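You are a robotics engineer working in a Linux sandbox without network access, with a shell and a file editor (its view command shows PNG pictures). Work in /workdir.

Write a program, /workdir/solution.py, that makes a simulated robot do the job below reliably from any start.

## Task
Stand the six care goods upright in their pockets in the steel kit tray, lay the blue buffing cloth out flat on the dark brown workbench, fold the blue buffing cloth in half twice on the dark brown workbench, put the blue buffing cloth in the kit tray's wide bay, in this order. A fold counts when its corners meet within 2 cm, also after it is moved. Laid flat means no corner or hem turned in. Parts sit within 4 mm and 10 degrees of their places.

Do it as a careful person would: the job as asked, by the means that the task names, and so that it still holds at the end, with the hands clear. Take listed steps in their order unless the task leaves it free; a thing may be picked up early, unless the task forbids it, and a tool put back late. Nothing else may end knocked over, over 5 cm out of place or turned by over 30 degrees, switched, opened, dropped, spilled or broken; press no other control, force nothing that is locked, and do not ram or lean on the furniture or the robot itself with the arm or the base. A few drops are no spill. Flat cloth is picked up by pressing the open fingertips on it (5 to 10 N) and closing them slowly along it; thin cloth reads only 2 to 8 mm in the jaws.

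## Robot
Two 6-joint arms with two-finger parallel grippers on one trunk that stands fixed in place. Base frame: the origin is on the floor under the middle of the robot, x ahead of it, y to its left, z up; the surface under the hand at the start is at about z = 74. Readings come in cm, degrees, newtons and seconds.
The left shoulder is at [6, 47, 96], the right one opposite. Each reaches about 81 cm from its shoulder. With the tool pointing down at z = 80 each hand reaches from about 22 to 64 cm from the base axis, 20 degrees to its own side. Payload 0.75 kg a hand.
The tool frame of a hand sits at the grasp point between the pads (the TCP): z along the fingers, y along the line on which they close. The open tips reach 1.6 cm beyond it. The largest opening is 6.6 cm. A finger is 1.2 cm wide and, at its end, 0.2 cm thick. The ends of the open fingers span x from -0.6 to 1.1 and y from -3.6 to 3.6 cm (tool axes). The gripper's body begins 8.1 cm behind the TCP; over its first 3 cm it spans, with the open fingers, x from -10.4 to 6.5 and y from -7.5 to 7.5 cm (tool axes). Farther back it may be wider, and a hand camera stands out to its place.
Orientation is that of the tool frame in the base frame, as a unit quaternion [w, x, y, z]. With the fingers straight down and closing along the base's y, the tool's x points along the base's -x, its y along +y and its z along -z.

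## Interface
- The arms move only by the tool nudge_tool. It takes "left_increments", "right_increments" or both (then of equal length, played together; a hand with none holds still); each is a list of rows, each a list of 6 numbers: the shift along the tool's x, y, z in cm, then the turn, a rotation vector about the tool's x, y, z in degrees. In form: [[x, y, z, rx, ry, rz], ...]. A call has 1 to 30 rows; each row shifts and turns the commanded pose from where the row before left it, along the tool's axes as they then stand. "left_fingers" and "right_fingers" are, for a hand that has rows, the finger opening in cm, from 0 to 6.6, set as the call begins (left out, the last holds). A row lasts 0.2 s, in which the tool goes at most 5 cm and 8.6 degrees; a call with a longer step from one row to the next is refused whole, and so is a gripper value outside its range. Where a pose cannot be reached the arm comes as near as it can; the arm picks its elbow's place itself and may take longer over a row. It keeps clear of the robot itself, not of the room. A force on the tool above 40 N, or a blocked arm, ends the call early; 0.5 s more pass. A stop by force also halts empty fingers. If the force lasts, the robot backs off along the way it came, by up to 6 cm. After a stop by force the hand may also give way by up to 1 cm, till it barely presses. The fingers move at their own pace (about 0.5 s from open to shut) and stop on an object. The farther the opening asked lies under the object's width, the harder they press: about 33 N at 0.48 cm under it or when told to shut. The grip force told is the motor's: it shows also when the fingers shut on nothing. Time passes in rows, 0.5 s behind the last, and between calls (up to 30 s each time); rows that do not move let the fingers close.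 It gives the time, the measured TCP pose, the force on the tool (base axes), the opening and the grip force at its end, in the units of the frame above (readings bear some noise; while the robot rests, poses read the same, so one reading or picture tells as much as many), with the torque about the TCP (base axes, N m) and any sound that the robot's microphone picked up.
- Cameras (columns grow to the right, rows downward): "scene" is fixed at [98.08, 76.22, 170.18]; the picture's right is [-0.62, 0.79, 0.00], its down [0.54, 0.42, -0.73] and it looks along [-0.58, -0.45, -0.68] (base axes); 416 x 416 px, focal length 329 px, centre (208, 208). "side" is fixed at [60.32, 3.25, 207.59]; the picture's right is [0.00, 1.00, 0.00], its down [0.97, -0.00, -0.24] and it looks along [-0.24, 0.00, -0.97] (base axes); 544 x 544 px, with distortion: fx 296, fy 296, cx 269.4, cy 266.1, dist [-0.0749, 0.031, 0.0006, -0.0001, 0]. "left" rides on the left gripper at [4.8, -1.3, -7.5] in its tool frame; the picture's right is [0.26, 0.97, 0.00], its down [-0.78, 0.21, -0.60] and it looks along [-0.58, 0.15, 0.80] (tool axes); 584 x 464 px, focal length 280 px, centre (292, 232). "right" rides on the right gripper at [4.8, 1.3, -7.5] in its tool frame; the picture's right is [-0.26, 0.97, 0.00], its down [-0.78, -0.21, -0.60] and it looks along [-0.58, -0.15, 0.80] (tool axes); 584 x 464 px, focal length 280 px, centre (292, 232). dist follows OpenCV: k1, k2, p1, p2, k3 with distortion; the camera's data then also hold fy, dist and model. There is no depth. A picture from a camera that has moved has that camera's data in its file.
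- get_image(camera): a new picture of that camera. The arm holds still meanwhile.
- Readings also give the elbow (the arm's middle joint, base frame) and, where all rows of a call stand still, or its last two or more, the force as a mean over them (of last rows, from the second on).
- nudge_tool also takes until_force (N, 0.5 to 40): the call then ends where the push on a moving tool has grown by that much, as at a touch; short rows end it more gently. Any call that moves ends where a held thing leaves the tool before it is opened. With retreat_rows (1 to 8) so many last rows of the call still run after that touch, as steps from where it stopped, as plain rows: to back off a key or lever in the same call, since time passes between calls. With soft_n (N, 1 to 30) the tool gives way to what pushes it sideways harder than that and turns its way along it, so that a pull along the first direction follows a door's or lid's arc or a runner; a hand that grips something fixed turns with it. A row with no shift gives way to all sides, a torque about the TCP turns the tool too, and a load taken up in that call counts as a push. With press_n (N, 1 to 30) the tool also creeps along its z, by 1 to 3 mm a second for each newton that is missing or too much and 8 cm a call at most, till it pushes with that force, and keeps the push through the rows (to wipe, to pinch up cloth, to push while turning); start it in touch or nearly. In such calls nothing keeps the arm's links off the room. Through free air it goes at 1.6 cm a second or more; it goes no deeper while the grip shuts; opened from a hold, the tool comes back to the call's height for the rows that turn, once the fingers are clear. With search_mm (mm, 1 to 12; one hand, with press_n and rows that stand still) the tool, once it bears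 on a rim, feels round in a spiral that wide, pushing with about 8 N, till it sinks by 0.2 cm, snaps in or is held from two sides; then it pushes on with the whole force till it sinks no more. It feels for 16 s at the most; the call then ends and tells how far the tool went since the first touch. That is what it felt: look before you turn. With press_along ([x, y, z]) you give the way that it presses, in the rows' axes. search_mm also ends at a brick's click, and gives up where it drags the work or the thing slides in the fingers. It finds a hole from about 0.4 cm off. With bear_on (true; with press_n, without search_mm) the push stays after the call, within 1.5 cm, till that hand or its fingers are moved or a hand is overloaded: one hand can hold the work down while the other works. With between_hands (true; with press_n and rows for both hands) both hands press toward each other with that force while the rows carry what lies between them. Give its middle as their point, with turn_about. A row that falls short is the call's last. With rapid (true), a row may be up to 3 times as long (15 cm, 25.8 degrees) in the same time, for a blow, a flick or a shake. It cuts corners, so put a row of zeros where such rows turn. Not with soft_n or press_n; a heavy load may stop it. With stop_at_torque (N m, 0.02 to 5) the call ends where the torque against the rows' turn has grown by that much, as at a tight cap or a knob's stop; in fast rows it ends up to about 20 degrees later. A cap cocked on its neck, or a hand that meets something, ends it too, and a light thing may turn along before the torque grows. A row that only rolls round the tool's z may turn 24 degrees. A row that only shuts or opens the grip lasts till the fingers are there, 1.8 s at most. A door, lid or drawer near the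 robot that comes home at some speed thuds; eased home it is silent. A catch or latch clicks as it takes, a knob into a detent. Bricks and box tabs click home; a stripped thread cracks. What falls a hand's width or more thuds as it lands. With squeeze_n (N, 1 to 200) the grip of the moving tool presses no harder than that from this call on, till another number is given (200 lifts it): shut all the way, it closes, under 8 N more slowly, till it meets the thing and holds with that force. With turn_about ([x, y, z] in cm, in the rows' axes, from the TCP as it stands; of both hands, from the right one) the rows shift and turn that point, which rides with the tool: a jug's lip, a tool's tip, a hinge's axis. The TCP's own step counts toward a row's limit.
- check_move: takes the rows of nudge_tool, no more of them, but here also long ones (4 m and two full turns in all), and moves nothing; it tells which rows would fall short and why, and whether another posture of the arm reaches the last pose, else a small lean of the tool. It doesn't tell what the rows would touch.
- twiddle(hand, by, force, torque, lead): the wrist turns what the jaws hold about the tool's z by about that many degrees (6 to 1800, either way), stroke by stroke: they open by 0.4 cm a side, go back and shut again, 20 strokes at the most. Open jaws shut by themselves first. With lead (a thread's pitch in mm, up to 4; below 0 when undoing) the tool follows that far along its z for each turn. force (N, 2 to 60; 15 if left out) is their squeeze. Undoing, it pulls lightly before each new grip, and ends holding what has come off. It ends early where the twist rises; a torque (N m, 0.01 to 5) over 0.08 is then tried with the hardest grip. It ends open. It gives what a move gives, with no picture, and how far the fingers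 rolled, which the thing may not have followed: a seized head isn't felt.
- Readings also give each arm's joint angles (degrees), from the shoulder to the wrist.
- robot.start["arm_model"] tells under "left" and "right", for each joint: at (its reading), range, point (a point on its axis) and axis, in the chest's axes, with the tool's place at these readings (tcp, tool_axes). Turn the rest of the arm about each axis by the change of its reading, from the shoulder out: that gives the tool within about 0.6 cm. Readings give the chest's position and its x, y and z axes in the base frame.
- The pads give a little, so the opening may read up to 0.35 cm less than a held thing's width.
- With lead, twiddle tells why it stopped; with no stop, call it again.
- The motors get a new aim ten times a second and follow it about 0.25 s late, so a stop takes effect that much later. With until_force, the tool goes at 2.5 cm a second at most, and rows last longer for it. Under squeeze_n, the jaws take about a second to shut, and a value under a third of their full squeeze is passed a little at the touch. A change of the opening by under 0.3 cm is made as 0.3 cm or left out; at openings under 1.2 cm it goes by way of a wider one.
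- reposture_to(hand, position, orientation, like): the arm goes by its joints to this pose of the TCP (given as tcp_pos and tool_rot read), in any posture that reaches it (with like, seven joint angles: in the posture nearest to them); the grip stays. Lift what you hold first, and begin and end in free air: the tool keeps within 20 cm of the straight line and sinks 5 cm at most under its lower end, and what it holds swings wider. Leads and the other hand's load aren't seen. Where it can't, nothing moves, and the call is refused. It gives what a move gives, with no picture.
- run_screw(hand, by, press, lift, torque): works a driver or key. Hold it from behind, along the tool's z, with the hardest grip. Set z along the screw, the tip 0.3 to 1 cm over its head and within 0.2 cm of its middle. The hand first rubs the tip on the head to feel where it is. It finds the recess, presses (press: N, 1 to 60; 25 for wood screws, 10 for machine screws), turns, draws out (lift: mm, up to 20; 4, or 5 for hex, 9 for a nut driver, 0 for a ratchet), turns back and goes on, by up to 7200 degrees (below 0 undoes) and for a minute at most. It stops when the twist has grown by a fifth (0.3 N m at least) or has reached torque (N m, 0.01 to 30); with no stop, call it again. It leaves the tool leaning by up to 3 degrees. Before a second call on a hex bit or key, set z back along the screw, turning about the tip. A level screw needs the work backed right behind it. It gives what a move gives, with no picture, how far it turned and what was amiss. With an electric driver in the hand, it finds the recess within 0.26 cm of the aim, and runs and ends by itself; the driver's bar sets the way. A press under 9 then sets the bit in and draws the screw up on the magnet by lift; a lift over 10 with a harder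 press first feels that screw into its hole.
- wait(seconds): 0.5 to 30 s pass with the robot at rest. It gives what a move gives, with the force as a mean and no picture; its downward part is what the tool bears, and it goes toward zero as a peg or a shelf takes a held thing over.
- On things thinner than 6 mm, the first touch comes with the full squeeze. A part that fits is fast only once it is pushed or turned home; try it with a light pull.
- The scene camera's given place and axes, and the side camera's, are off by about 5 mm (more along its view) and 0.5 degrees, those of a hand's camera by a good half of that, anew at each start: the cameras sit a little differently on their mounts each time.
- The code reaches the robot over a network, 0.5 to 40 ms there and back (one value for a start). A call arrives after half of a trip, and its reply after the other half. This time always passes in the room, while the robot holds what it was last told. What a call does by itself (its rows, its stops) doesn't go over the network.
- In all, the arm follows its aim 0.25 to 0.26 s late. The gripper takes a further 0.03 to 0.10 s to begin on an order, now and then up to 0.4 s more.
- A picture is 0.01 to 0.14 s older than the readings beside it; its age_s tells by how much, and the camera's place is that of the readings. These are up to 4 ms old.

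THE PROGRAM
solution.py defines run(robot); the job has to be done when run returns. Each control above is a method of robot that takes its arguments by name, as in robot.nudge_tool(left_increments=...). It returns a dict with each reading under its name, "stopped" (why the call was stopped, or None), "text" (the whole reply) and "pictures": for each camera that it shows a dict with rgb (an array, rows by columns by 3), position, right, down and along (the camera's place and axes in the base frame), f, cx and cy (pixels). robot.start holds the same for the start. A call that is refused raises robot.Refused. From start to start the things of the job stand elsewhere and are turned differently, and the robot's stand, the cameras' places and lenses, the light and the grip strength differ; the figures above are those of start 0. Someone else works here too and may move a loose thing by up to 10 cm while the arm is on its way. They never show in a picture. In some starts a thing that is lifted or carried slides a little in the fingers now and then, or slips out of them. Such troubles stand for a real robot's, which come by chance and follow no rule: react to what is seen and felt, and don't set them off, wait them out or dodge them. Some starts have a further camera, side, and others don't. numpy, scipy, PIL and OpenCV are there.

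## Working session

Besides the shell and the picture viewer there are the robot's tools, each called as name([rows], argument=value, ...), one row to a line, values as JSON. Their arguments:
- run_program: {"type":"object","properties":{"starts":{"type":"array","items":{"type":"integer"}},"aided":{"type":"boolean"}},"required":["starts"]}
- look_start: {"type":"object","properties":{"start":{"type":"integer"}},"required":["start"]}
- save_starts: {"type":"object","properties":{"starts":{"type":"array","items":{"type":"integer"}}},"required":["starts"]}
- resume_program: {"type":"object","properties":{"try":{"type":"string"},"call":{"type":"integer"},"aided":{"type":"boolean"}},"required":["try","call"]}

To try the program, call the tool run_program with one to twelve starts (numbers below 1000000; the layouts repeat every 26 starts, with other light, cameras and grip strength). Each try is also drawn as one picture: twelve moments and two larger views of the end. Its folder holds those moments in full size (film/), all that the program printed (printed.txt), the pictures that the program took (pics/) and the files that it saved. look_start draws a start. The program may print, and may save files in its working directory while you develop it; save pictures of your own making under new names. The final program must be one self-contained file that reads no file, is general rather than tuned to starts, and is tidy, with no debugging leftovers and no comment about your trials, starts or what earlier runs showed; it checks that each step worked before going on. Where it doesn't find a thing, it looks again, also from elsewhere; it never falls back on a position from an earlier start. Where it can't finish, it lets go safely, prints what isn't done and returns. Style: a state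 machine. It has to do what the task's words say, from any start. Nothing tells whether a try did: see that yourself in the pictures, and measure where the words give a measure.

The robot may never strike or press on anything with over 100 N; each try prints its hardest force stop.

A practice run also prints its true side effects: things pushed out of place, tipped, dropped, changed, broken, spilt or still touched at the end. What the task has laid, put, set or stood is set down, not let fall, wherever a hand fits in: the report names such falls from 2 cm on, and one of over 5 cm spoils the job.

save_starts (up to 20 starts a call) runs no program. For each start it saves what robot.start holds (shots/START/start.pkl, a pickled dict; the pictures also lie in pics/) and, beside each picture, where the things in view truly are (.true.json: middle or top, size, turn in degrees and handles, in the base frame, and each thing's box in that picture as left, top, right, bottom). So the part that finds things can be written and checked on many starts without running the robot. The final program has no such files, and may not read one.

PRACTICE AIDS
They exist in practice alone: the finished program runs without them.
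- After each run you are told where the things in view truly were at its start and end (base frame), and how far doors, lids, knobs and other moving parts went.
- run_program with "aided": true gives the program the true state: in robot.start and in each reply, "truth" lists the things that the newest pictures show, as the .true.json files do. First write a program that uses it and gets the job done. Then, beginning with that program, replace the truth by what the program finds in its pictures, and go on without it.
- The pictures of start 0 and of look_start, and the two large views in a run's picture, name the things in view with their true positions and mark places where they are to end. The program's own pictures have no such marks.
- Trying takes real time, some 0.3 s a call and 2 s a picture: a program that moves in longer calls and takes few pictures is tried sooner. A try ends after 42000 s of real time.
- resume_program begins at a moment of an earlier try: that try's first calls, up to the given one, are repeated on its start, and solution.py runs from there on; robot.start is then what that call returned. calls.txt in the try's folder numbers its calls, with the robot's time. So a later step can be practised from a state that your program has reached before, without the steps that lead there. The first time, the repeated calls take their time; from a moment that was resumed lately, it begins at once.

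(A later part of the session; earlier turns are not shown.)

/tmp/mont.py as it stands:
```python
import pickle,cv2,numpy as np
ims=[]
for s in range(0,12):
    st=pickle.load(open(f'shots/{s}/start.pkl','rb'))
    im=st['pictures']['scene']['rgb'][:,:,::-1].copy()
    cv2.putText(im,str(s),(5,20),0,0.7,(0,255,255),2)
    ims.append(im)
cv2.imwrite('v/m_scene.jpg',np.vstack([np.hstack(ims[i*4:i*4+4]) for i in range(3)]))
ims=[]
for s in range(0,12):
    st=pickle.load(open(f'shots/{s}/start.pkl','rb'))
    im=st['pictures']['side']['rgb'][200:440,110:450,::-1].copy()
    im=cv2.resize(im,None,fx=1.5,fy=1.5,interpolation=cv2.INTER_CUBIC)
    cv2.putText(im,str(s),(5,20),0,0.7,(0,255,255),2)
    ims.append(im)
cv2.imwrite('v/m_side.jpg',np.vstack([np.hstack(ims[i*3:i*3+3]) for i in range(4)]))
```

View /workdir/v/a.jpg

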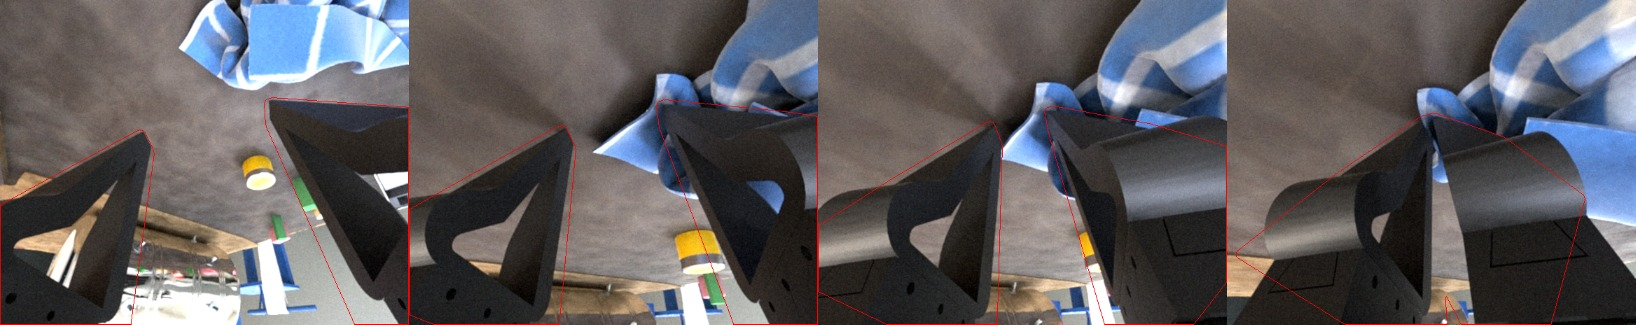

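```bash
cd /workdir && ls && cat src/a_base.py
```

```text
an.py
exp
fit1.pkl
fit1.py
fit2.pkl
fit2.py
fit3.py
mk.sh
mont.py
pics
runs
shots
solution.py
src
start0
t.py
v
import copy

import cv2
import numpy as np
from scipy import ndimage, optimize
from scipy.spatial.transform import Rotation

UP = np.array([0.0, 0.0, 1.0])
BENCH = 74.0
TIP = 1.6
OPEN = 6.6


# ---------------------------------------------------------------- geometry

def vec(*values):
    return np.array(values, float)


def unit(v):
    v = np.asarray(v, float)
    return v / max(np.linalg.norm(v), 1e-9)


def norm(v):
    return float(np.linalg.norm(v))


def wrap(angle, period=360.0):
    return (angle + period / 2) % period - period / 2


def heading(v):
    return float(np.degrees(np.arctan2(v[1], v[0])))


def direction(angle):
    return vec(np.cos(np.radians(angle)), np.sin(np.radians(angle)), 0.0)


def turn(rotvec):
    """Rotation matrix of a rotation vector in degrees."""
    return cv2.Rodrigues(np.radians(np.asarray(rotvec, float)).reshape(3, 1))[0]


def turn_of(matrix):
    """Rotation vector in degrees of a rotation matrix."""
    return Rotation.from_matrix(matrix).as_rotvec(degrees=True)


def about_z(angle):
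    return turn([0.0, 0.0, angle])


def from_quaternion(q):
    return Rotation.from_quat([q[1], q[2], q[3], q[0]]).as_matrix()


def to_quaternion(matrix):
    x, y, z, w = Rotation.from_matrix(matrix).as_quat()
    return [float(w), float(x), float(y), float(z)]


def pointing_down(yaw, lean=0.0, lean_to=None):
    """Tool axes with the camera facing `yaw`, the fingers leaning by `lean` toward heading `lean_to`."""
    toward = direction(yaw if lean_to is None else lean_to)
    return turn(lean * np.cross(toward, UP)) @ about_z(yaw) @ np.diag([-1.0, 1.0, -1.0])


class Pose:
    """A rigid frame: position p and axes R (columns)."""

    def __init__(self, p, R):
        self.p = np.array(p, float)
        self.R = np.array(R, float)

    def __matmul__(self, other):
        return Pose(self.p + self.R @ other.p, self.R @ other.R)

    def inverse(self):
        return Pose(-self.R.T @ self.p, self.R.T)

    def apply(self, points):
        return np.asarray(points, float) @ self.R.T + self.p

    def local(self, points):
        return (np.asarray(points, float) - self.p) @ self.R

    def shifted(self, shift):
        return Pose(self.p + shift, self.R)

    def moved(self, twist):
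        """Shifted by twist[:3] and turned about its origin by twist[3:], in the base's axes."""
        return Pose(self.p + twist[:3], turn(twist[3:]) @ self.R)

    def twist_to(self, other):
        return np.concatenate([other.p - self.p, turn_of(other.R @ self.R.T)])

    def toward(self, other, share):
        return self.moved(share * self.twist_to(other))


class Kinematics:
    """One arm's six joints, from the model that the robot gives."""

    def __init__(self, model, chest):
        used = [i for i, axis in enumerate(model["axis"]) if norm(axis) > 0.5]
        self.used = used
        self.at = np.array(model["at"])[used]
        self.limits = np.array(model["range"])[used]
        self.points = chest.apply(np.array(model["point"])[used])
        self.axes = np.array([unit(chest.R @ model["axis"][i]) for i in used])
        tool_axes = Rotation.from_matrix(np.array(model["tool_axes"]).T).as_matrix()
        self.tool = chest @ Pose(model["tcp"], tool_axes)
        self.shoulder = self.points[1]
        wrist = self.points[4] + self.axes[4] * ((self.points[5] - self.points[4]) @ self.axes[4])
        self.wrist = self.tool.local(wrist)
        self.upper, self.fore = self.points[2] - self.shoulder, wrist - self.points[2]

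    def chain(self, q):
        """The tool's pose and each joint's point and axis at joint angles q."""
        R, p = np.eye(3), np.zeros(3)
        points, axes = np.empty((6, 3)), np.empty((6, 3))
        for i in range(6):
            points[i], axes[i] = R @ self.points[i] + p, R @ self.axes[i]
            step = turn(axes[i] * (q[i] - self.at[i]))
            R, p = step @ R, step @ (p - points[i]) + points[i]
        return Pose(p, R) @ self.tool, points, axes

    def forward(self, q):
        return self.chain(q)[0]

    def jacobian(self, q):
        """The tool's pose, and its shift (cm) and turn (degrees) for a degree of each joint."""
        tool, points, axes = self.chain(q)
        return tool, np.vstack([np.radians(np.cross(axes, tool.p - points)).T, axes.T])

    def inverse(self, pose, seed):
        """Joint angles near `seed` that reach `pose`, or None."""
        q = np.array(seed, float)
        for _ in range(40):
            tool, jacobian = self.jacobian(q)
            miss = tool.twist_to(pose)
            if np.abs(miss).max() < 0.002:
                return q
            step = np.linalg.solve(jacobian.T @ jacobian + 1e-5 * np.eye(6), jacobian.T @ miss)
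            q += step * min(1.0, 25.0 / np.abs(step).max())
        return None

    def solve(self, pose, seed):
        """Joint angles for `pose` with the elbow up and the wrist bent down, the roll nearest to the seed's."""
        reach = pose.apply(self.wrist) - self.shoulder
        upper, fore = norm(self.upper), norm(self.fore)
        if not 12 < norm(reach) < upper + fore - 0.05:
            return None
        climb = lambda v: np.degrees(np.arctan2(v[2], v[:2] @ unit(self.fore[:2])))
        rise = np.degrees(np.arctan2(reach[2], norm(reach[:2])))
        at_shoulder = np.degrees(np.arccos((upper ** 2 + reach @ reach - fore ** 2) / (2 * upper * norm(reach))))
        bend = np.degrees(np.arccos((reach @ reach - upper ** 2 - fore ** 2) / (2 * upper * fore)))
        q = self.at + vec(wrap(heading(reach) - heading(self.fore)) * np.sign(self.axes[0][2]),
                          climb(self.upper) - rise - at_shoulder,
                          bend - climb(self.upper) + climb(self.fore), 0, 0, 0)
        q[3] = 0.0
        _, _, axes = self.chain(q)
        forward = axes[3] * np.sign(axes[3] @ reach)
        under = np.cross(axes[2], forward)
        fingers = pose.R[:, 2]
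        q[3] = np.degrees(np.arctan2(fingers @ np.cross(axes[3], under), fingers @ under))
        q[4] = np.degrees(np.arccos(np.clip(fingers @ forward, -1, 1)))
        tool, _, axes = self.chain(q)
        q[5] = seed[5] + wrap(q[5] + turn_of(pose.R @ tool.R.T) @ axes[5] - seed[5])
        return self.inverse(pose, q)
```

```bash
cd /workdir && cat src/b_cam.py && cat src/c_arm.py
```

```text
# ---------------------------------------------------------------- pictures

class View:
    """A picture with its camera's pose (x right, y down, z along) and lens."""

    def __init__(self, picture):
        self.rgb = np.ascontiguousarray(picture["rgb"][:, :, :3], np.uint8)
        axes = np.column_stack([picture["right"], picture["down"], picture["along"]])
        self.pose = Pose(picture["position"], Rotation.from_matrix(axes).as_matrix())
        self.focal = vec(picture["f"], picture.get("fy", picture["f"]))
        self.centre = vec(picture["cx"], picture["cy"]) - 0.5
        self.dist = np.array(picture["dist"], float) if "dist" in picture else None
        self.size = vec(self.rgb.shape[1], self.rgb.shape[0])
        self.hidden = np.zeros(self.rgb.shape[:2], np.uint8)
        self.shade = cv2.GaussianBlur(np.log(self.rgb.mean(2, dtype=np.float32) + 8), (0, 0), 0.7)

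    def pixels(self, local):
        """Pixels of points given in the camera's frame."""
        flat = local[..., :2] / np.maximum(local[..., 2:], 0.2)
        if self.dist is not None:
            k1, k2, p1, p2, k3 = self.dist
            flat = np.clip(flat, -1.5, 1.5)
            x, y = flat[..., 0], flat[..., 1]
            r2 = x * x + y * y
            gain = 1 + r2 * (k1 + r2 * (k2 + r2 * k3))
            flat = np.stack([x * gain + 2 * p1 * x * y + p2 * (r2 + 2 * x * x),
                             y * gain + 2 * p2 * x * y + p1 * (r2 + 2 * y * y)], -1)
        return np.clip(flat * self.focal + self.centre, -2e4, 2e4)

    def project(self, points):
        return self.pixels(self.pose.local(points))

    def rays(self, pixels):
        flat = (np.asarray(pixels, float).reshape(-1, 2) - self.centre) / self.focal
        if self.dist is not None:
            flat = cv2.undistortPoints(flat[:, None], np.eye(3), self.dist)[:, 0]
        return np.column_stack([flat, np.ones(len(flat))]) @ self.pose.R.T

    def on_level(self, pixels, z):
        """Where the pixels' rays meet the level plane at height z."""
        rays = self.rays(pixels)
        return self.pose.p + rays * ((z - self.pose.p[2]) / np.minimum(rays[:, 2], -1e-3))[:, None]

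    def shows(self, pixels, margin=2):
        """Which pixels lie in the picture and behind nothing that is known to be in the way."""
        inside = ((pixels >= margin) & (pixels <= self.size - 1 - margin)).all(-1)
        index = np.clip(np.round(pixels), 0, self.size - 1).astype(int)
        return inside & (self.hidden[index[..., 1], index[..., 0]] == 0)

    def outline(self, points, grow=0):
        """Mask of the convex hull of the points."""
        mask = np.zeros(self.rgb.shape[:2], np.uint8)
        local = self.pose.local(points)
        if (local[:, 2] > 0.2).any():
            hull = cv2.convexHull(np.round(self.pixels(local)).astype(np.int32))
            cv2.fillConvexPoly(mask, hull, 1)
            if grow:
                cv2.polylines(mask, [hull], True, 1, 2 * grow)
        return mask

    def hide(self, points, grow=3):
        self.hidden |= self.outline(points, grow)

    def normals(self, points, tangents, outward):
        """Pixels of edge points, and the edges' unit normals in the picture on the side of `outward`."""
        pixels = self.project(points)
        along = self.project(points + 0.05 * tangents) - pixels
        normals = np.column_stack([-along[:, 1], along[:, 0]])
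        side = ((self.project(points + 0.05 * outward) - pixels) * normals).sum(1)
        return pixels, normals * (np.sign(side) / (np.linalg.norm(normals, axis=1) + 1e-9))[:, None]


class Chart:
    """A level raster in some frame: columns along its x, rows along its y."""

    def __init__(self, low, high, cell, frame=None):
        self.low, self.cell = np.array(low, float), cell
        self.frame = frame or Pose(np.zeros(3), np.eye(3))
        self.xy = np.stack(np.meshgrid(np.arange(low[0], high[0], cell), np.arange(low[1], high[1], cell)), -1)
        self.shape = self.xy.shape[:2]

    def points(self, z):
        return self.frame.apply(np.dstack([self.xy, np.full(self.shape, z)]))

    def cells(self, points):
        return (np.asarray(points, float)[..., :2] - self.low) / self.cell

    def places(self, cells):
        return self.low + np.asarray(cells, float) * self.cell

    def polygon(self, points):
        mask = np.zeros(self.shape, np.uint8)
        return cv2.fillPoly(mask, [np.round(self.cells(points) * 16).astype(np.int32)], 1, shift=4)


def sample(image, pixels):
    """Values of an image at an array of pixels, interpolated."""
    pixels = np.asarray(pixels, np.float32)
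    grid = pixels.reshape(-1, pixels.shape[-2], 2)
    values = cv2.remap(image, grid, None, cv2.INTER_LINEAR, borderMode=cv2.BORDER_CONSTANT)
    return values.reshape(pixels.shape[:-1] + image.shape[2:])


def profiles(image, pixels, normals, reach):
    """Values across edges at half-pixel steps, averaged a little along them."""
    steps = np.arange(-reach, reach + 0.01, 0.5)
    across = pixels[:, None] + steps[None, :, None] * normals[:, None]
    along = normals[:, None, ::-1] * vec(1, -1)
    return steps, sum(sample(image, across + k * along) for k in (-1, 0, 1)) / 3


def peaks(steps, strength, least, ample, weights=None):
    """For each row, the offset of its clearest peak near the middle, and whether it has one."""
    inner = strength[:, 1:-1]
    is_peak = (inner >= strength[:, :-2]) & (inner > strength[:, 2:]) & (inner > least)
    score = np.where(is_peak, np.minimum(inner, ample) * np.exp(-0.5 * (steps[1:-1] / steps[-1]) ** 2), 0)
    around = np.clip(score.argmax(1)[:, None] + 1 + np.arange(-3, 4), 0, len(steps) - 1)
    share = np.take_along_axis(np.maximum(strength if weights is None else weights, 0), around, 1) ** 2
    return (share * steps[around]).sum(1) / (share.sum(1) + 1e-12), score.max(1) > 0


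def robust_fit(misses, start, sureness, rounds=4):
    """Minimise misses(x), scaled to unit noise, under a prior of zero mean and information `sureness`.

    Returns x, the misses at x and the information that they carry."""
    x = np.array(start, float)
    for _ in range(rounds):
        miss = misses(x)
        slope = np.column_stack([(misses(x + step) - miss) / 0.01 for step in 0.01 * np.eye(len(x))])
        weighted = slope.T / (1 + miss ** 2)
        information = weighted @ slope
        x -= np.linalg.solve(information + sureness, weighted @ miss + sureness @ x)
    return x, misses(x), information


def spread(*deviations):
    """Information matrix of independent errors."""
    return np.diag(1.0 / np.array(deviations, float) ** 2)


# ---------------------------------------------------------------- arms

class Trouble(Exception):
    """A step did not go as planned; the job looks again and decides anew."""


class Slip(Trouble):
    """A call ended early: what was held left the hand, or the hand met something."""


def box_points(xs, ys, zs):
    return np.array([(x, y, z) for x in xs for y in ys for z in zs], float)


def finger_points(side, opening):
    """Corners of one finger in the tool frame."""
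    sections = ((TIP, -0.25, 0.95, 0.0, 0.2), (-3.1, -1.85, 1.9, 0.3, 2.2), (-5.9, -2.8, 2.7, 0.3, 2.4))
    return np.vstack([box_points((x0, x1), (side * (opening / 2 + y0), side * (opening / 2 + y1)), (z,))
                      for z, x0, x1, y0, y1 in sections])


def finger_edges(opening):
    """Points on the fingertips' outline as the hand's camera sees it: points, tangents, outward directions."""
    rows = []
    for side in (-1, 1):
        y = opening / 2 + 0.013
        for start, along, length, outward in (
                (vec(0.855, side * y, TIP), vec(-1, 0, 0), 1.015, vec(0, -side, 0)),
                (vec(-0.16, side * y, TIP), vec(-0.341, side * 0.089, -1), 4.5, vec(0, -side, 0)),
                (vec(0.855, side * (y + 0.153), TIP), vec(0.202, side * 0.427, -1), 3.5, vec(1, 0, 0))):
            rows += [(start + along * length * share, unit(along), outward) for share in np.linspace(0.15, 0.85, 14)]
    return [np.array(column) for column in zip(*rows)]


class Arm:
    """One arm: where it is read, where it truly is, and what to command to bring it somewhere.

    `errors` are the calibrated faults of the chain from the base to the camera: six joint offsets,
    the last link's shift and turn, and the base's shift and tilt."""

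    ERROR_SPREAD = vec(1.2, 0.8, 0.5, 3, 3, 3, 0.3, 0.3, 0.4, 0.35, 0.35, 0.35, 0.9, 0.9, 0.4, 0.7, 0.7)
    JOINT_PLAY = vec(0.08, 0.08, 0.08, 0.2, 0.25, 0.3)

    def __init__(self, side, start):
        self.side = side
        self.sign = 1 if side == "left" else -1
        chest = Pose(start["chest position"], Rotation.from_matrix(np.array(start["chest axes"]).T).as_matrix())
        self.model = Kinematics(start["arm_model"][side], chest)
        self.shoulder = self.model.shoulder
        self.note(start)
        self.given_mount = self.read.inverse() @ View(start["pictures"][side]).pose
        self.mount = self.given_mount
        self.errors = np.zeros(len(self.ERROR_SPREAD))
        self.command, self.aim, self.goal = self.read, self.q.copy(), self.q.copy()
        self.drift = np.zeros(6)
        self.give = np.column_stack([(0, 0.16, 0.19, 0.5, 0.5, 0), (0.24, 0.55, 0.45, 0.17, 0.15, 0.23)])
        self.give_doubt = [np.diag(vec(sag, 0.15) ** 2) for sag in (0.01, 0.04, 0.04, 0.3, 0.3, 0.01)]

    def note(self, reply):
        self.read = Pose(reply[self.side + "_tcp_pos"], from_quaternion(reply[self.side + "_tool_rot"]))
        joints = np.array(reply[self.side + "_joint angles"])[self.model.used]
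        finer = self.model.inverse(self.read, joints)
        self.q = finer if finer is not None and np.abs(finer - joints).max() < 0.5 else joints
        self.force = np.array(reply[self.side + "_wrist_force"], float)
        self.opening = reply[self.side + "_opening"]
        self.grip = reply[self.side + "_gripper_force"]

    # true poses

    def base_fault(self, errors):
        tilt = turn([errors[15], errors[16], 0.0])
        return Pose(errors[12:15] + self.shoulder - tilt @ self.shoulder, tilt)

    def camera_at(self, q, errors=None):
        """The camera's true pose at joint readings q, and its twist for a unit of each error."""
        errors = self.errors if errors is None else errors
        tool, points, axes = self.model.chain(q + errors[:6])
        camera = tool @ self.given_mount.moved(errors[6:12])
        spin = lambda axes, about: np.vstack([np.radians(np.cross(axes, camera.p - about)).T, axes.T])
        slide = lambda axes: np.vstack([axes.T, np.zeros((3, 3))])
        slope = np.hstack([spin(axes, points), slide(tool.R.T), spin(tool.R.T, camera.p),
                           slide(np.eye(3)), spin(np.eye(3)[:2], self.shoulder)])
        return self.base_fault(errors) @ camera, slope

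    def last_link(self):
        return self.given_mount.moved(self.errors[6:12]) @ self.mount.inverse()

    def tool_at(self, q):
        return self.base_fault(self.errors) @ self.model.forward(q + self.errors[:6]) @ self.last_link()

    @property
    def tool(self):
        return self.tool_at(self.q)

    def joints_for(self, pose, seed=None):
        """Joint readings at which the tool truly stands at `pose`, or None if that is out of easy reach."""
        plain = self.base_fault(self.errors).inverse() @ pose @ self.last_link().inverse()
        q = self.model.solve(plain, (self.goal if seed is None else seed) + self.errors[:6])
        if q is None:
            return None
        q = q - self.errors[:6]
        low, high = self.model.limits.T
        easy = (q > low + 5).all() and (q < high - 5).all() and q[2] > 22 and q[4] > 8 and abs(q[3]) < 100
        return q if easy else None

    # sag and friction

    def loads(self, q):
        """Rough gravity torque on each joint."""
        tool, points, axes = self.model.chain(q)
        masses = ((0.8, (points[1] + points[2]) / 2, 1), (0.6, (points[2] + points[4]) / 2, 2),
                  (0.9, points[4] + (tool.p - points[4]) * 0.42 - tool.R[:, 0], 5))
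        torque = np.zeros(6)
        for mass, centre, last in masses:
            lever = np.cross(centre - points[:last + 1], UP)
            torque[:last + 1] -= 0.0981 * mass * (lever * axes[:last + 1]).sum(1)
        return torque

    def aim_for(self, q, drift):
        """Joint command that brings the joints to q, when they last moved the way of `drift` (-1 to 1)."""
        return q - self.give[:, 0] * self.loads(q) + self.give[:, 1] * drift

    def learn_give(self, moved):
        """Refine sag and friction from where the joints came to rest in free air."""
        loads = self.loads(self.q)
        for i in np.flatnonzero(moved & (np.abs(self.drift) > 0.95)):
            feature = vec(loads[i], -self.drift[i])
            doubt = self.give_doubt[i]
            gain = doubt @ feature / (feature @ doubt @ feature + 0.25 ** 2)
            self.give[i] += gain * np.clip(self.q[i] - self.aim[i] - self.give[i] @ feature, -0.8, 0.8)
            self.give_doubt[i] = doubt - np.outer(gain, feature @ doubt)

    def row_to(self, aim):
        """The row that takes the command to the joint aim."""
        pose = self.model.forward(aim)
        step = self.command.inverse() @ pose
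        self.command, self.aim = pose, aim
        return [float(v) for v in (*step.p, *turn_of(step.R))]

    def rows_along(self, joints):
        rows = []
        for q in joints:
            self.drift = np.clip(self.drift + (q - self.goal) / 0.15, -1, 1)
            self.goal = q
            rows.append(self.row_to(self.aim_for(q, self.drift)))
        return rows

    def line(self, poses, step, count=None, seed=None):
        """Joints along straight lines from the present goal through the poses, or None."""
        q = self.goal if seed is None else seed
        here, joints = self.tool_at(q), []
        for pose in poses:
            pieces = count or self.pieces(here, pose, step)
            for share in np.arange(1, pieces + 1) / pieces:
                q, before = self.joints_for(here.toward(pose, share), q), q
                if q is None or np.abs(q - before).max() > 40:
                    return None
                joints.append(q)
            here = pose
        return joints

    @staticmethod
    def pieces(here, there, step):
        twist = here.twist_to(there)
        return max(1, int(np.ceil(max(norm(twist[:3]) / step, norm(twist[3:]) / min(7.0, 3.5 * step)))))

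    def sweep(self, q, seed=None):
        """Joints along a straight line in joint space, in steps that a row allows."""
        start = self.goal if seed is None else seed
        probes = [self.model.forward(start + (q - start) * share) for share in np.linspace(0, 1, 7)]
        count = 6 * max(norm(a.twist_to(b)[:3]) / 3.8 for a, b in zip(probes, probes[1:]))
        count = int(np.ceil(max(count, 6 * max(norm(a.twist_to(b)[3:]) / 7 for a, b in zip(probes, probes[1:])), 1)))
        return [start + (q - start) * share for share in np.arange(1, count + 1) / count]


class Body:
    """The robot: moves of one or both arms, grips and pictures."""

    def __init__(self, robot):
        self.robot = robot
        self.left, self.right = Arm("left", robot.start), Arm("right", robot.start)
        self.arms = (self.left, self.right)
        self.fixed_cameras = [name for name in ("side", "scene") if name in robot.start["pictures"]]

    def other(self, arm):
        return self.right if arm is self.left else self.left

    def note(self, reply):
        for arm in self.arms:
            arm.note(reply)

    def synchronise(self, arm, lift=0.0):
        """Make the command a known pose again, close to where the arm stands."""
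        for rise in (lift, lift + 1.5, lift + 4.0):
            q = arm.model.inverse(arm.read.shifted(rise * UP), arm.q)
            if q is None:
                continue
            aim = arm.aim_for(q, np.zeros(6))
            pose = arm.model.forward(aim)
            like = np.insert(aim, 2, 0.0).tolist()
            try:
                self.note(self.robot.reposture_to(hand=arm.side, position=pose.p.tolist(),
                                                  orientation=to_quaternion(pose.R), like=like))
            except self.robot.Refused:
                continue
            arm.command, arm.aim, arm.goal, arm.drift = pose, aim, q, np.zeros(6)
            return
        arm.goal, arm.drift = arm.q.copy(), np.zeros(6)
        arm.aim = arm.aim_for(arm.q, arm.drift)
        arm.command = arm.model.forward(arm.aim)

    def send(self, rows, fingers=None, **options):
        """Play rows, given for each arm, together; raises Slip if a call ends early."""
        length = max(len(own) for own in rows.values())
        for first in range(0, length, 30):
            call = dict(options)
            for arm, own in rows.items():
                call[arm.side + "_increments"] = (own + [[0.0] * 6] * (length - len(own)))[first:first + 30]
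                if fingers is not None:
                    call[arm.side + "_fingers"] = float(fingers)
            try:
                reply = self.robot.nudge_tool(**call)
                self.note(reply)
                stopped = reply["stopped"]
            except self.robot.Refused as refusal:
                stopped = str(refusal)
            if stopped:
                for arm in rows:
                    self.synchronise(arm, 0.5)
                raise Slip(stopped)

    def follow(self, joints, fingers=None, free=True):
        """Take each arm along its list of joint readings."""
        before = {arm: arm.q for arm in joints}
        self.send({arm: arm.rows_along(path) for arm, path in joints.items()}, fingers)
        if free:
            for arm in joints:
                arm.learn_give(np.abs(arm.q - before[arm]) > 1.5)

    def move(self, arm, poses, step=3.0, fingers=None, free=True):
        """Take the tool along straight lines through the poses."""
        joints = arm.line(poses, step)
        if joints is None:
            raise Trouble("the %s hand cannot go there" % arm.side)
        self.follow({arm: joints}, fingers, free)

    def move_both(self, poses, step=3.0, fingers=None, free=True):
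        """Take several tools along straight lines through their poses, in step with each other."""
        joints = {arm: [arm.goal] for arm in poses}
        for stage in zip(*poses.values()):
            count = max(arm.pieces(arm.tool_at(joints[arm][-1]), pose, step) for arm, pose in zip(poses, stage))
            for arm, pose in zip(poses, stage):
                part = arm.line([pose], step, count, joints[arm][-1])
                if part is None:
                    raise Trouble("the %s hand cannot go there" % arm.side)
                joints[arm] += part
        self.follow({arm: path[1:] for arm, path in joints.items()}, fingers, free)

    def settle(self, arms, tolerance, tries=4):
        """Work against friction until each tool is within `tolerance` of its goal."""
        for _ in range(tries):
            rows = {}
            for arm in arms:
                miss = arm.goal - arm.q
                if norm(arm.tool.apply([0, 0, 3]) - arm.tool_at(arm.goal).apply([0, 0, 3])) > tolerance:
                    turned = (np.abs(miss) > 0.12) & (miss * arm.drift < 0)
                    wanted = np.where(turned, np.sign(miss), arm.drift)
                    aim = arm.aim + np.clip(miss, -3, 3) * 0.9 + 0.6 * arm.give[:, 1] * (wanted - arm.drift)
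                    arm.drift = wanted
                    rows[arm] = [arm.row_to(aim)]
            if not rows:
                return
            self.send(rows)

    def fingers(self, arms, opening, rows=1, **options):
        self.send({arm: [[0.0] * 6] * rows for arm in arms}, opening, **options)

    def wait(self, seconds):
        self.note(self.robot.wait(seconds=seconds))

    def picture(self, camera):
        return View(self.robot.get_image(camera=camera)["pictures"][camera])

    def look(self, arm):
        """A picture from a hand's camera at its calibrated pose, with the fingers masked."""
        view = self.picture(arm.side)
        view.q = arm.q.copy()
        view.pose = arm.camera_at(arm.q)[0]
        tool = arm.tool
        for side in (-1, 1):
            view.hide(tool.apply(finger_points(side, arm.opening)), 6)
        return view


def fit_mount(arm, views):
    """The camera's true place on the gripper, from the open fingers' outline in several pictures."""
    view = copy.copy(views[0])
    brightest = np.percentile([v.shade for v in views], 80, axis=0).astype(np.float32)
    points, tangents, outward = finger_edges(OPEN)
    fault = np.zeros(6)
    for reach in (24, 14, 8, 4, 3):
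        view.pose = arm.given_mount.moved(fault)
        pixels, normals = view.normals(points, tangents, outward)
        steps, values = profiles(brightest, pixels, normals, reach + 1)
        offsets, found = peaks(steps[1:-1], values[:, 2:] - values[:, :-2], 0.05, 0.4, np.diff(np.exp(values))[:, 1:])
        edges = pixels + offsets[:, None] * normals

        def misses(x):
            seen = view.pixels(arm.given_mount.moved(x).local(points))
            return ((seen - edges) * normals).sum(1)[found] / (reach / 4)

        fault = robust_fit(misses, fault, spread(0.3, 0.3, 0.4, 0.3, 0.3, 0.3))[0]
    return arm.given_mount.moved(fault)
```

```bash
cd /workdir && cat an.py mk.sh src/dev.py fit1.py mont.py; ls runs exp v
```

```text
import sys,pickle,json,glob,os
for _f in sorted(glob.glob('/workdir/src/[a-z]_*.py')): exec(compile(open(_f).read(),_f,'exec'))
np.set_printoptions(linewidth=200,suppress=True,precision=2)
def load(d):
    st,log=pickle.load(open(f'runs/{d}/log.pkl','rb'))
    chest=Pose(st['chest position'],np.array(st['chest axes']).T)
    K={h:Kinematics(st['arm_model'][h],chest) for h in('left','right')}
    return st,log,K
def rd(r,h): return Pose(r[h+'_tcp_pos'],from_quaternion(r[h+'_tool_rot']))
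def shot(s):
    st=pickle.load(open(f'shots/{s}/start.pkl','rb')); th={}
    for f in sorted(glob.glob(f'shots/{s}/pics/*.true.json')):
        for t in json.load(open(f))['things']: th[(t['name'],tuple(t.get('centre',t.get('top'))))]=t
    return st,list(th.values())
def named(th,n): return [t for t in th if t['name']==n]
def save(f,rgb): cv2.imwrite('v/'+f,np.ascontiguousarray(rgb[:,:,::-1]),[cv2.IMWRITE_JPEG_QUALITY,92])
def grid(ims,cols):
    ims=list(ims)
    while len(ims)%cols: ims.append(ims[0]*0)
    return np.vstack([np.hstack(ims[i:i+cols]) for i in range(0,len(ims),cols)])
#!/bin/bash
cat "$@" > solution.py; python3 -c "import ast;ast.parse(open('solution.py').read())"

import pickle, time
def _rows(a,b,step=3.,ang=7.):
    t=a.twist_to(b); n=int(max(1,np.ceil(norm(t[:3])/step),np.ceil(norm(t[3:])/ang)))
    out=[]
    for i in range(n):
        u,v=a.toward(b,i/n),a.toward(b,(i+1)/n); d=u.inverse()@v
        out.append([float(x) for x in list(d.p)+list(turn_of(d.R))])
    return out
class Dev:
    def __init__(s,robot):
        s.r=robot; s.last=robot.start; s.log=[]; st=robot.start
        s.cmd={h:s.read(h) for h in('left','right')}
        s.start={k:v for k,v in st.items()}
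    def read(s,h): return Pose(s.last[h+'_tcp_pos'],from_quaternion(s.last[h+'_tool_rot']))
    def rec(s,h,tag):
        s.log.append(dict(kind='move',tag=tag,h=h,cmd=(s.cmd[h].p,s.cmd[h].R),r={k:v for k,v in s.last.items() if k not in('truth','text')}))
    def repo(s,h,P):
        s.last=s.r.reposture_to(hand=h,position=[float(x) for x in P.p],orientation=to_quaternion(P.R)); s.cmd[h]=P; s.rec(h,'repo')
    def go(s,h,P,tag='',step=3.,**k):
        rows=_rows(s.cmd[h],P,step)
        for i in range(0,len(rows),30): s.last=s.r.nudge_tool(**{h+'_increments':rows[i:i+30]},**k)
        s.cmd[h]=P; s.rec(h,tag)
        return s.last
    def err(s,h): return s.cmd[h].twist_to(s.read(h)).round(2)
    def pic(s,c):
        r=s.r.get_image(camera=c); s.log.append(dict(kind='pic',c=c,pic=r['pictures'][c],truth=r.get('truth'),r={k:v for k,v in s.last.items() if k not in('truth','text')})); return r['pictures'][c]
    def thing(s,name): return [t for t in s.r.start['truth'] if t['name']==name][0]
    def save(s): pickle.dump((s.start,s.log),open('log.pkl','wb'))
SH={'left':vec(6,47,96),'right':vec(6,-47,96)}
def leaned(h,p,yaw,least=0,reach=57.5):
    p=np.array(p,float); out=heading(p-SH[h])
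    for lean in range(least,91,2):
        R=pointing_down(yaw,lean,out)
        if norm(p-20*R[:,2]-SH[h])<reach: break
    return Pose(p,R)
from an import *
ZT=76.4
G=dict(by=-9.6,br=1.75,jy=-4.2,jr=2.6,sy=1.1,sx=1.95,sw=1.24,ky=5.5,kl=2.65,kw=1.55,hy=9.7,hl=2.95,hw=0.95,edge=-6.0,cx=-9.5,zf=74.4)
def model(G,step=0.35):
    P=[];N=[];ID=[]
    def circ(c,r,i):
        a=np.linspace(0,2*np.pi,int(2*np.pi*(1.75 if i==0 else 2.6)/step),endpoint=False);n=np.c_[np.cos(a),np.sin(a)]
        P.append(c+r*n);N.append(-n);ID.extend([i]*len(a))
    def box(c,h,h0,i):
        for ax in(0,1):
            for sg in(-1,1):
                t=np.linspace(-.82,.82,int(2*h0[1-ax]/step))*h[1-ax]
                p=np.zeros((len(t),2));p[:,ax]=sg*h[ax];p[:,1-ax]=t;n=np.zeros_like(p);n[:,ax]=-sg
                P.append(c+p);N.append(n);ID.extend([i]*len(t))
    cx=G['cx']
    circ(vec(cx,G['by']),G['br'],0);circ(vec(cx,G['jy']),G['jr'],1)
    box(vec(cx-G['sx'],G['sy']),[G['sw']]*2,[1.24]*2,2);box(vec(cx+G['sx'],G['sy']),[G['sw']]*2,[1.24]*2,3)
    box(vec(cx,G['ky']),[G['kl'],G['kw']],[2.65,1.55],4);box(vec(cx,G['hy']),[G['hl'],G['hw']],[2.95,.95],5)
    t=np.arange(-11,11,step);P.append(np.c_[t*0+G['edge'],t]);N.append(np.c_[t*0+1,t*0]);ID.extend([6]*len(t))
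    P=np.vstack(P);N=np.vstack(N)
    return np.c_[P,np.full(len(P),ZT)],np.c_[N,np.zeros(len(N))],np.array(ID)
def finger_mask(v):
    m=np.zeros(v.rgb.shape[:2],np.uint8)
    cv2.fillPoly(m,[np.array([[0,162],[202,146],[202,195],[30,464],[0,464]]),np.array([[384,194],[584,275],[584,464],[400,464],[368,222]])],1)
    return m
def coarse(v,T,P,N,mask):
    res=0.12;xs=np.arange(-18,0,res);ys=np.arange(-18,18,res)
    g=np.stack(np.meshgrid(xs,ys),-1);px=v.project(T.apply(np.concatenate([g,np.full(g.shape[:2]+(1,),ZT)],-1)))
    L=cv2.GaussianBlur(np.log(v.rgb.astype(np.float32).mean(2)+8),(0,0),0.8)
    ok=cv2.erode(sample((1-mask).astype(np.uint8),px),np.ones((5,5),np.uint8))
    R=sample(L,px);gx=cv2.Sobel(R,-1,1,0)/8;gy=cv2.Sobel(R,-1,0,1)/8;m=np.hypot(gx,gy)+1e-6
    w=np.minimum(m/0.06,1)*ok;c2=cv2.GaussianBlur(w*(gx*gx-gy*gy)/m/m,(0,0),1.3);s2=cv2.GaussianBlur(w*2*gx*gy/m/m,(0,0),1.3)
    best=(-1,)
    for a in np.arange(-8,8.1,1.5):
      for sc in(0.92,0.96,1,1.04,1.08):
        Q=(P-vec(-9.5,0,0))@about_z(a).T*sc;n=N@about_z(a).T
        ix=np.round(Q[:,0]/res).astype(int)+45;iy=np.round(Q[:,1]/res).astype(int)+110
        tc=np.zeros((221,91),np.float32);ts=tc.copy();np.add.at(tc,(iy,ix),n[:,0]**2-n[:,1]**2);np.add.at(ts,(iy,ix),2*n[:,0]*n[:,1])
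        S=cv2.matchTemplate(c2,tc,cv2.TM_CCORR)+cv2.matchTemplate(s2,ts,cv2.TM_CCORR)
        _,mx,_,loc=cv2.minMaxLoc(S)
        if mx>best[0]:best=(mx,a,sc,xs[loc[0]+45],ys[loc[1]+110])
    mx,a,sc,x,y=best
    Q=(P-vec(-9.5,0,ZT))@about_z(a).T*sc+vec(x,y,ZT)
    return v.project(T.apply(Q))
def edges(v,L,mask,Pw,Nw,w):
    px=v.project(Pw);t=v.project(Pw+0.05*np.cross(Nw,UP))-px;t/=np.linalg.norm(t,axis=1)[:,None]+1e-9
    n=np.c_[-t[:,1],t[:,0]];n*=np.sign(((v.project(Pw+0.05*Nw)-px)*n).sum(1))[:,None]
    s=np.arange(-w-1,w+1.01,0.5);pr=px[:,None]+s[None,:,None]*n[:,None]
    I=sum(sample(L,pr+k*t[:,None]) for k in(-1,0,1))/3
    g=(I[:,2:]-I[:,:-2]);s=s[1:-1]
    wall=((v.project(Pw-2*UP)-px)*n).sum(1)
    mag=np.abs(g);mag=np.where((wall>3)[:,None],np.maximum(-g,0),mag)
    pk=(mag[:,1:-1]>=mag[:,:-2])&(mag[:,1:-1]>mag[:,2:])&(mag[:,1:-1]>0.045)
    sco=np.where(pk,np.minimum(mag[:,1:-1],0.12)*np.exp(-0.5*(s[1:-1]/w)**2)[None],0)
    j=sco.argmax(1)+1;i=np.arange(len(j))
    # refine on linear intensity
    E=np.exp(I);gl=np.abs(E[:,2:]-E[:,:-2]);off=np.zeros(len(j));ww=np.zeros(len(j))
    for k in range(-3,4):
        jj=np.clip(j+k,0,len(s)-1);off+=gl[i,jj]**2*s[jj];ww+=gl[i,jj]**2
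    off/=ww+1e-9
    ok=(sco.max(1)>0)&v.shows(px,w+3)&(sample(mask,px[None])[0]==0)&~((wall>0.5)&(wall<4))
    return px+off[:,None]*n,n,ok
def solve(v,Pw,e,n,prior,sig):
    base=v.pose
    def f(x):
        v.pose=base.moved(x);return np.r_[((v.project(Pw)-e)*n).sum(1)/sig,prior.twist_to(v.pose)/vec(3,3,3,10,10,10)]
    r=optimize.least_squares(f,np.zeros(6),loss='cauchy');v.pose=base.moved(r.x);return r.fun[:-6]*sig
if __name__=='__main__':
  out=[];ims=[]
  for d in('004_start0','004_start3','004_start11'):
    st,log,K=load(d);t=named(st['truth'],'steel kit tray')[0];T=Pose(t['centre'][:2]+[0],about_z(t['yaw']))
    P,N,ID=model(G);Pw=T.apply(P);Nw=N@T.R.T
    for e in log:
        if e['kind']!='pic':continue
        v=View(e['pic']);mask=finger_mask(v);prior=v.pose
        px=coarse(v,T,P,N,mask);ok=v.shows(px)
        solve(v,np.r_[Pw[ok],Pw[ok]],np.r_[px[ok],px[ok]],np.repeat(np.eye(2),ok.sum(),0),prior,10)
        L=cv2.GaussianBlur(np.log(v.rgb.astype(np.float32).mean(2)+8),(0,0),0.7)
        for w in(8,6,4,3,3):
            ee,n,ok=edges(v,L,mask,Pw,Nw,w);r=solve(v,Pw[ok],ee[ok],n[ok],prior,w/5)
        vis=v.shows(v.project(Pw),6).sum()
        out.append(dict(d=d,T=(T.p,T.R),pic=e['pic'],r=e['r'],pose=(v.pose.p,v.pose.R),good=(abs(r)<1).sum()/vis,n=(abs(r)<1).sum()))
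        if len(out)%15==0:
            im=v.rgb.copy()
            for p in v.project(Pw): cv2.circle(im,tuple(np.round(p).astype(int)),1,(0,255,0),-1)
            ims.append(im)
    print(d,np.array([o['good'] for o in out[-45:]]))
  pickle.dump(out,open('fit1.pkl','wb'));save('a.jpg',grid(ims[:6],3))
import sys,cv2,numpy as np,os
# mont.py out cols scale files...
out,cols,sc=sys.argv[1],int(sys.argv[2]),float(sys.argv[3])
fs=sys.argv[4:]
ims=[cv2.imread(f) for f in fs]
H=max(i.shape[0] for i in ims);W=max(i.shape[1] for i in ims)
t=[]
for f,i in zip(fs,ims):
    c=np.zeros((H,W,3),np.uint8);c[:i.shape[0],:i.shape[1]]=i
    c=cv2.resize(c,None,fx=sc,fy=sc,interpolation=cv2.INTER_AREA if sc<1 else cv2.INTER_CUBIC)
    cv2.putText(c,os.path.basename(f)[:-4],(4,14),0,0.45,(0,255,255),1);t.append(c)
while len(t)%cols:t.append(t[0]*0)
cv2.imwrite(out,np.vstack([np.hstack(t[i:i+cols]) for i in range(0,len(t),cols)]),[cv2.IMWRITE_JPEG_QUALITY,92])
exp:
e2.py
e3.py
e4.py

runs:
003_start0
004_start0
004_start11
004_start3
005_start1
006_start1
007_start1
007_start2
007_start20
007_start7

v:
a.jpg
m_scene.jpg
m_side.jpg
```

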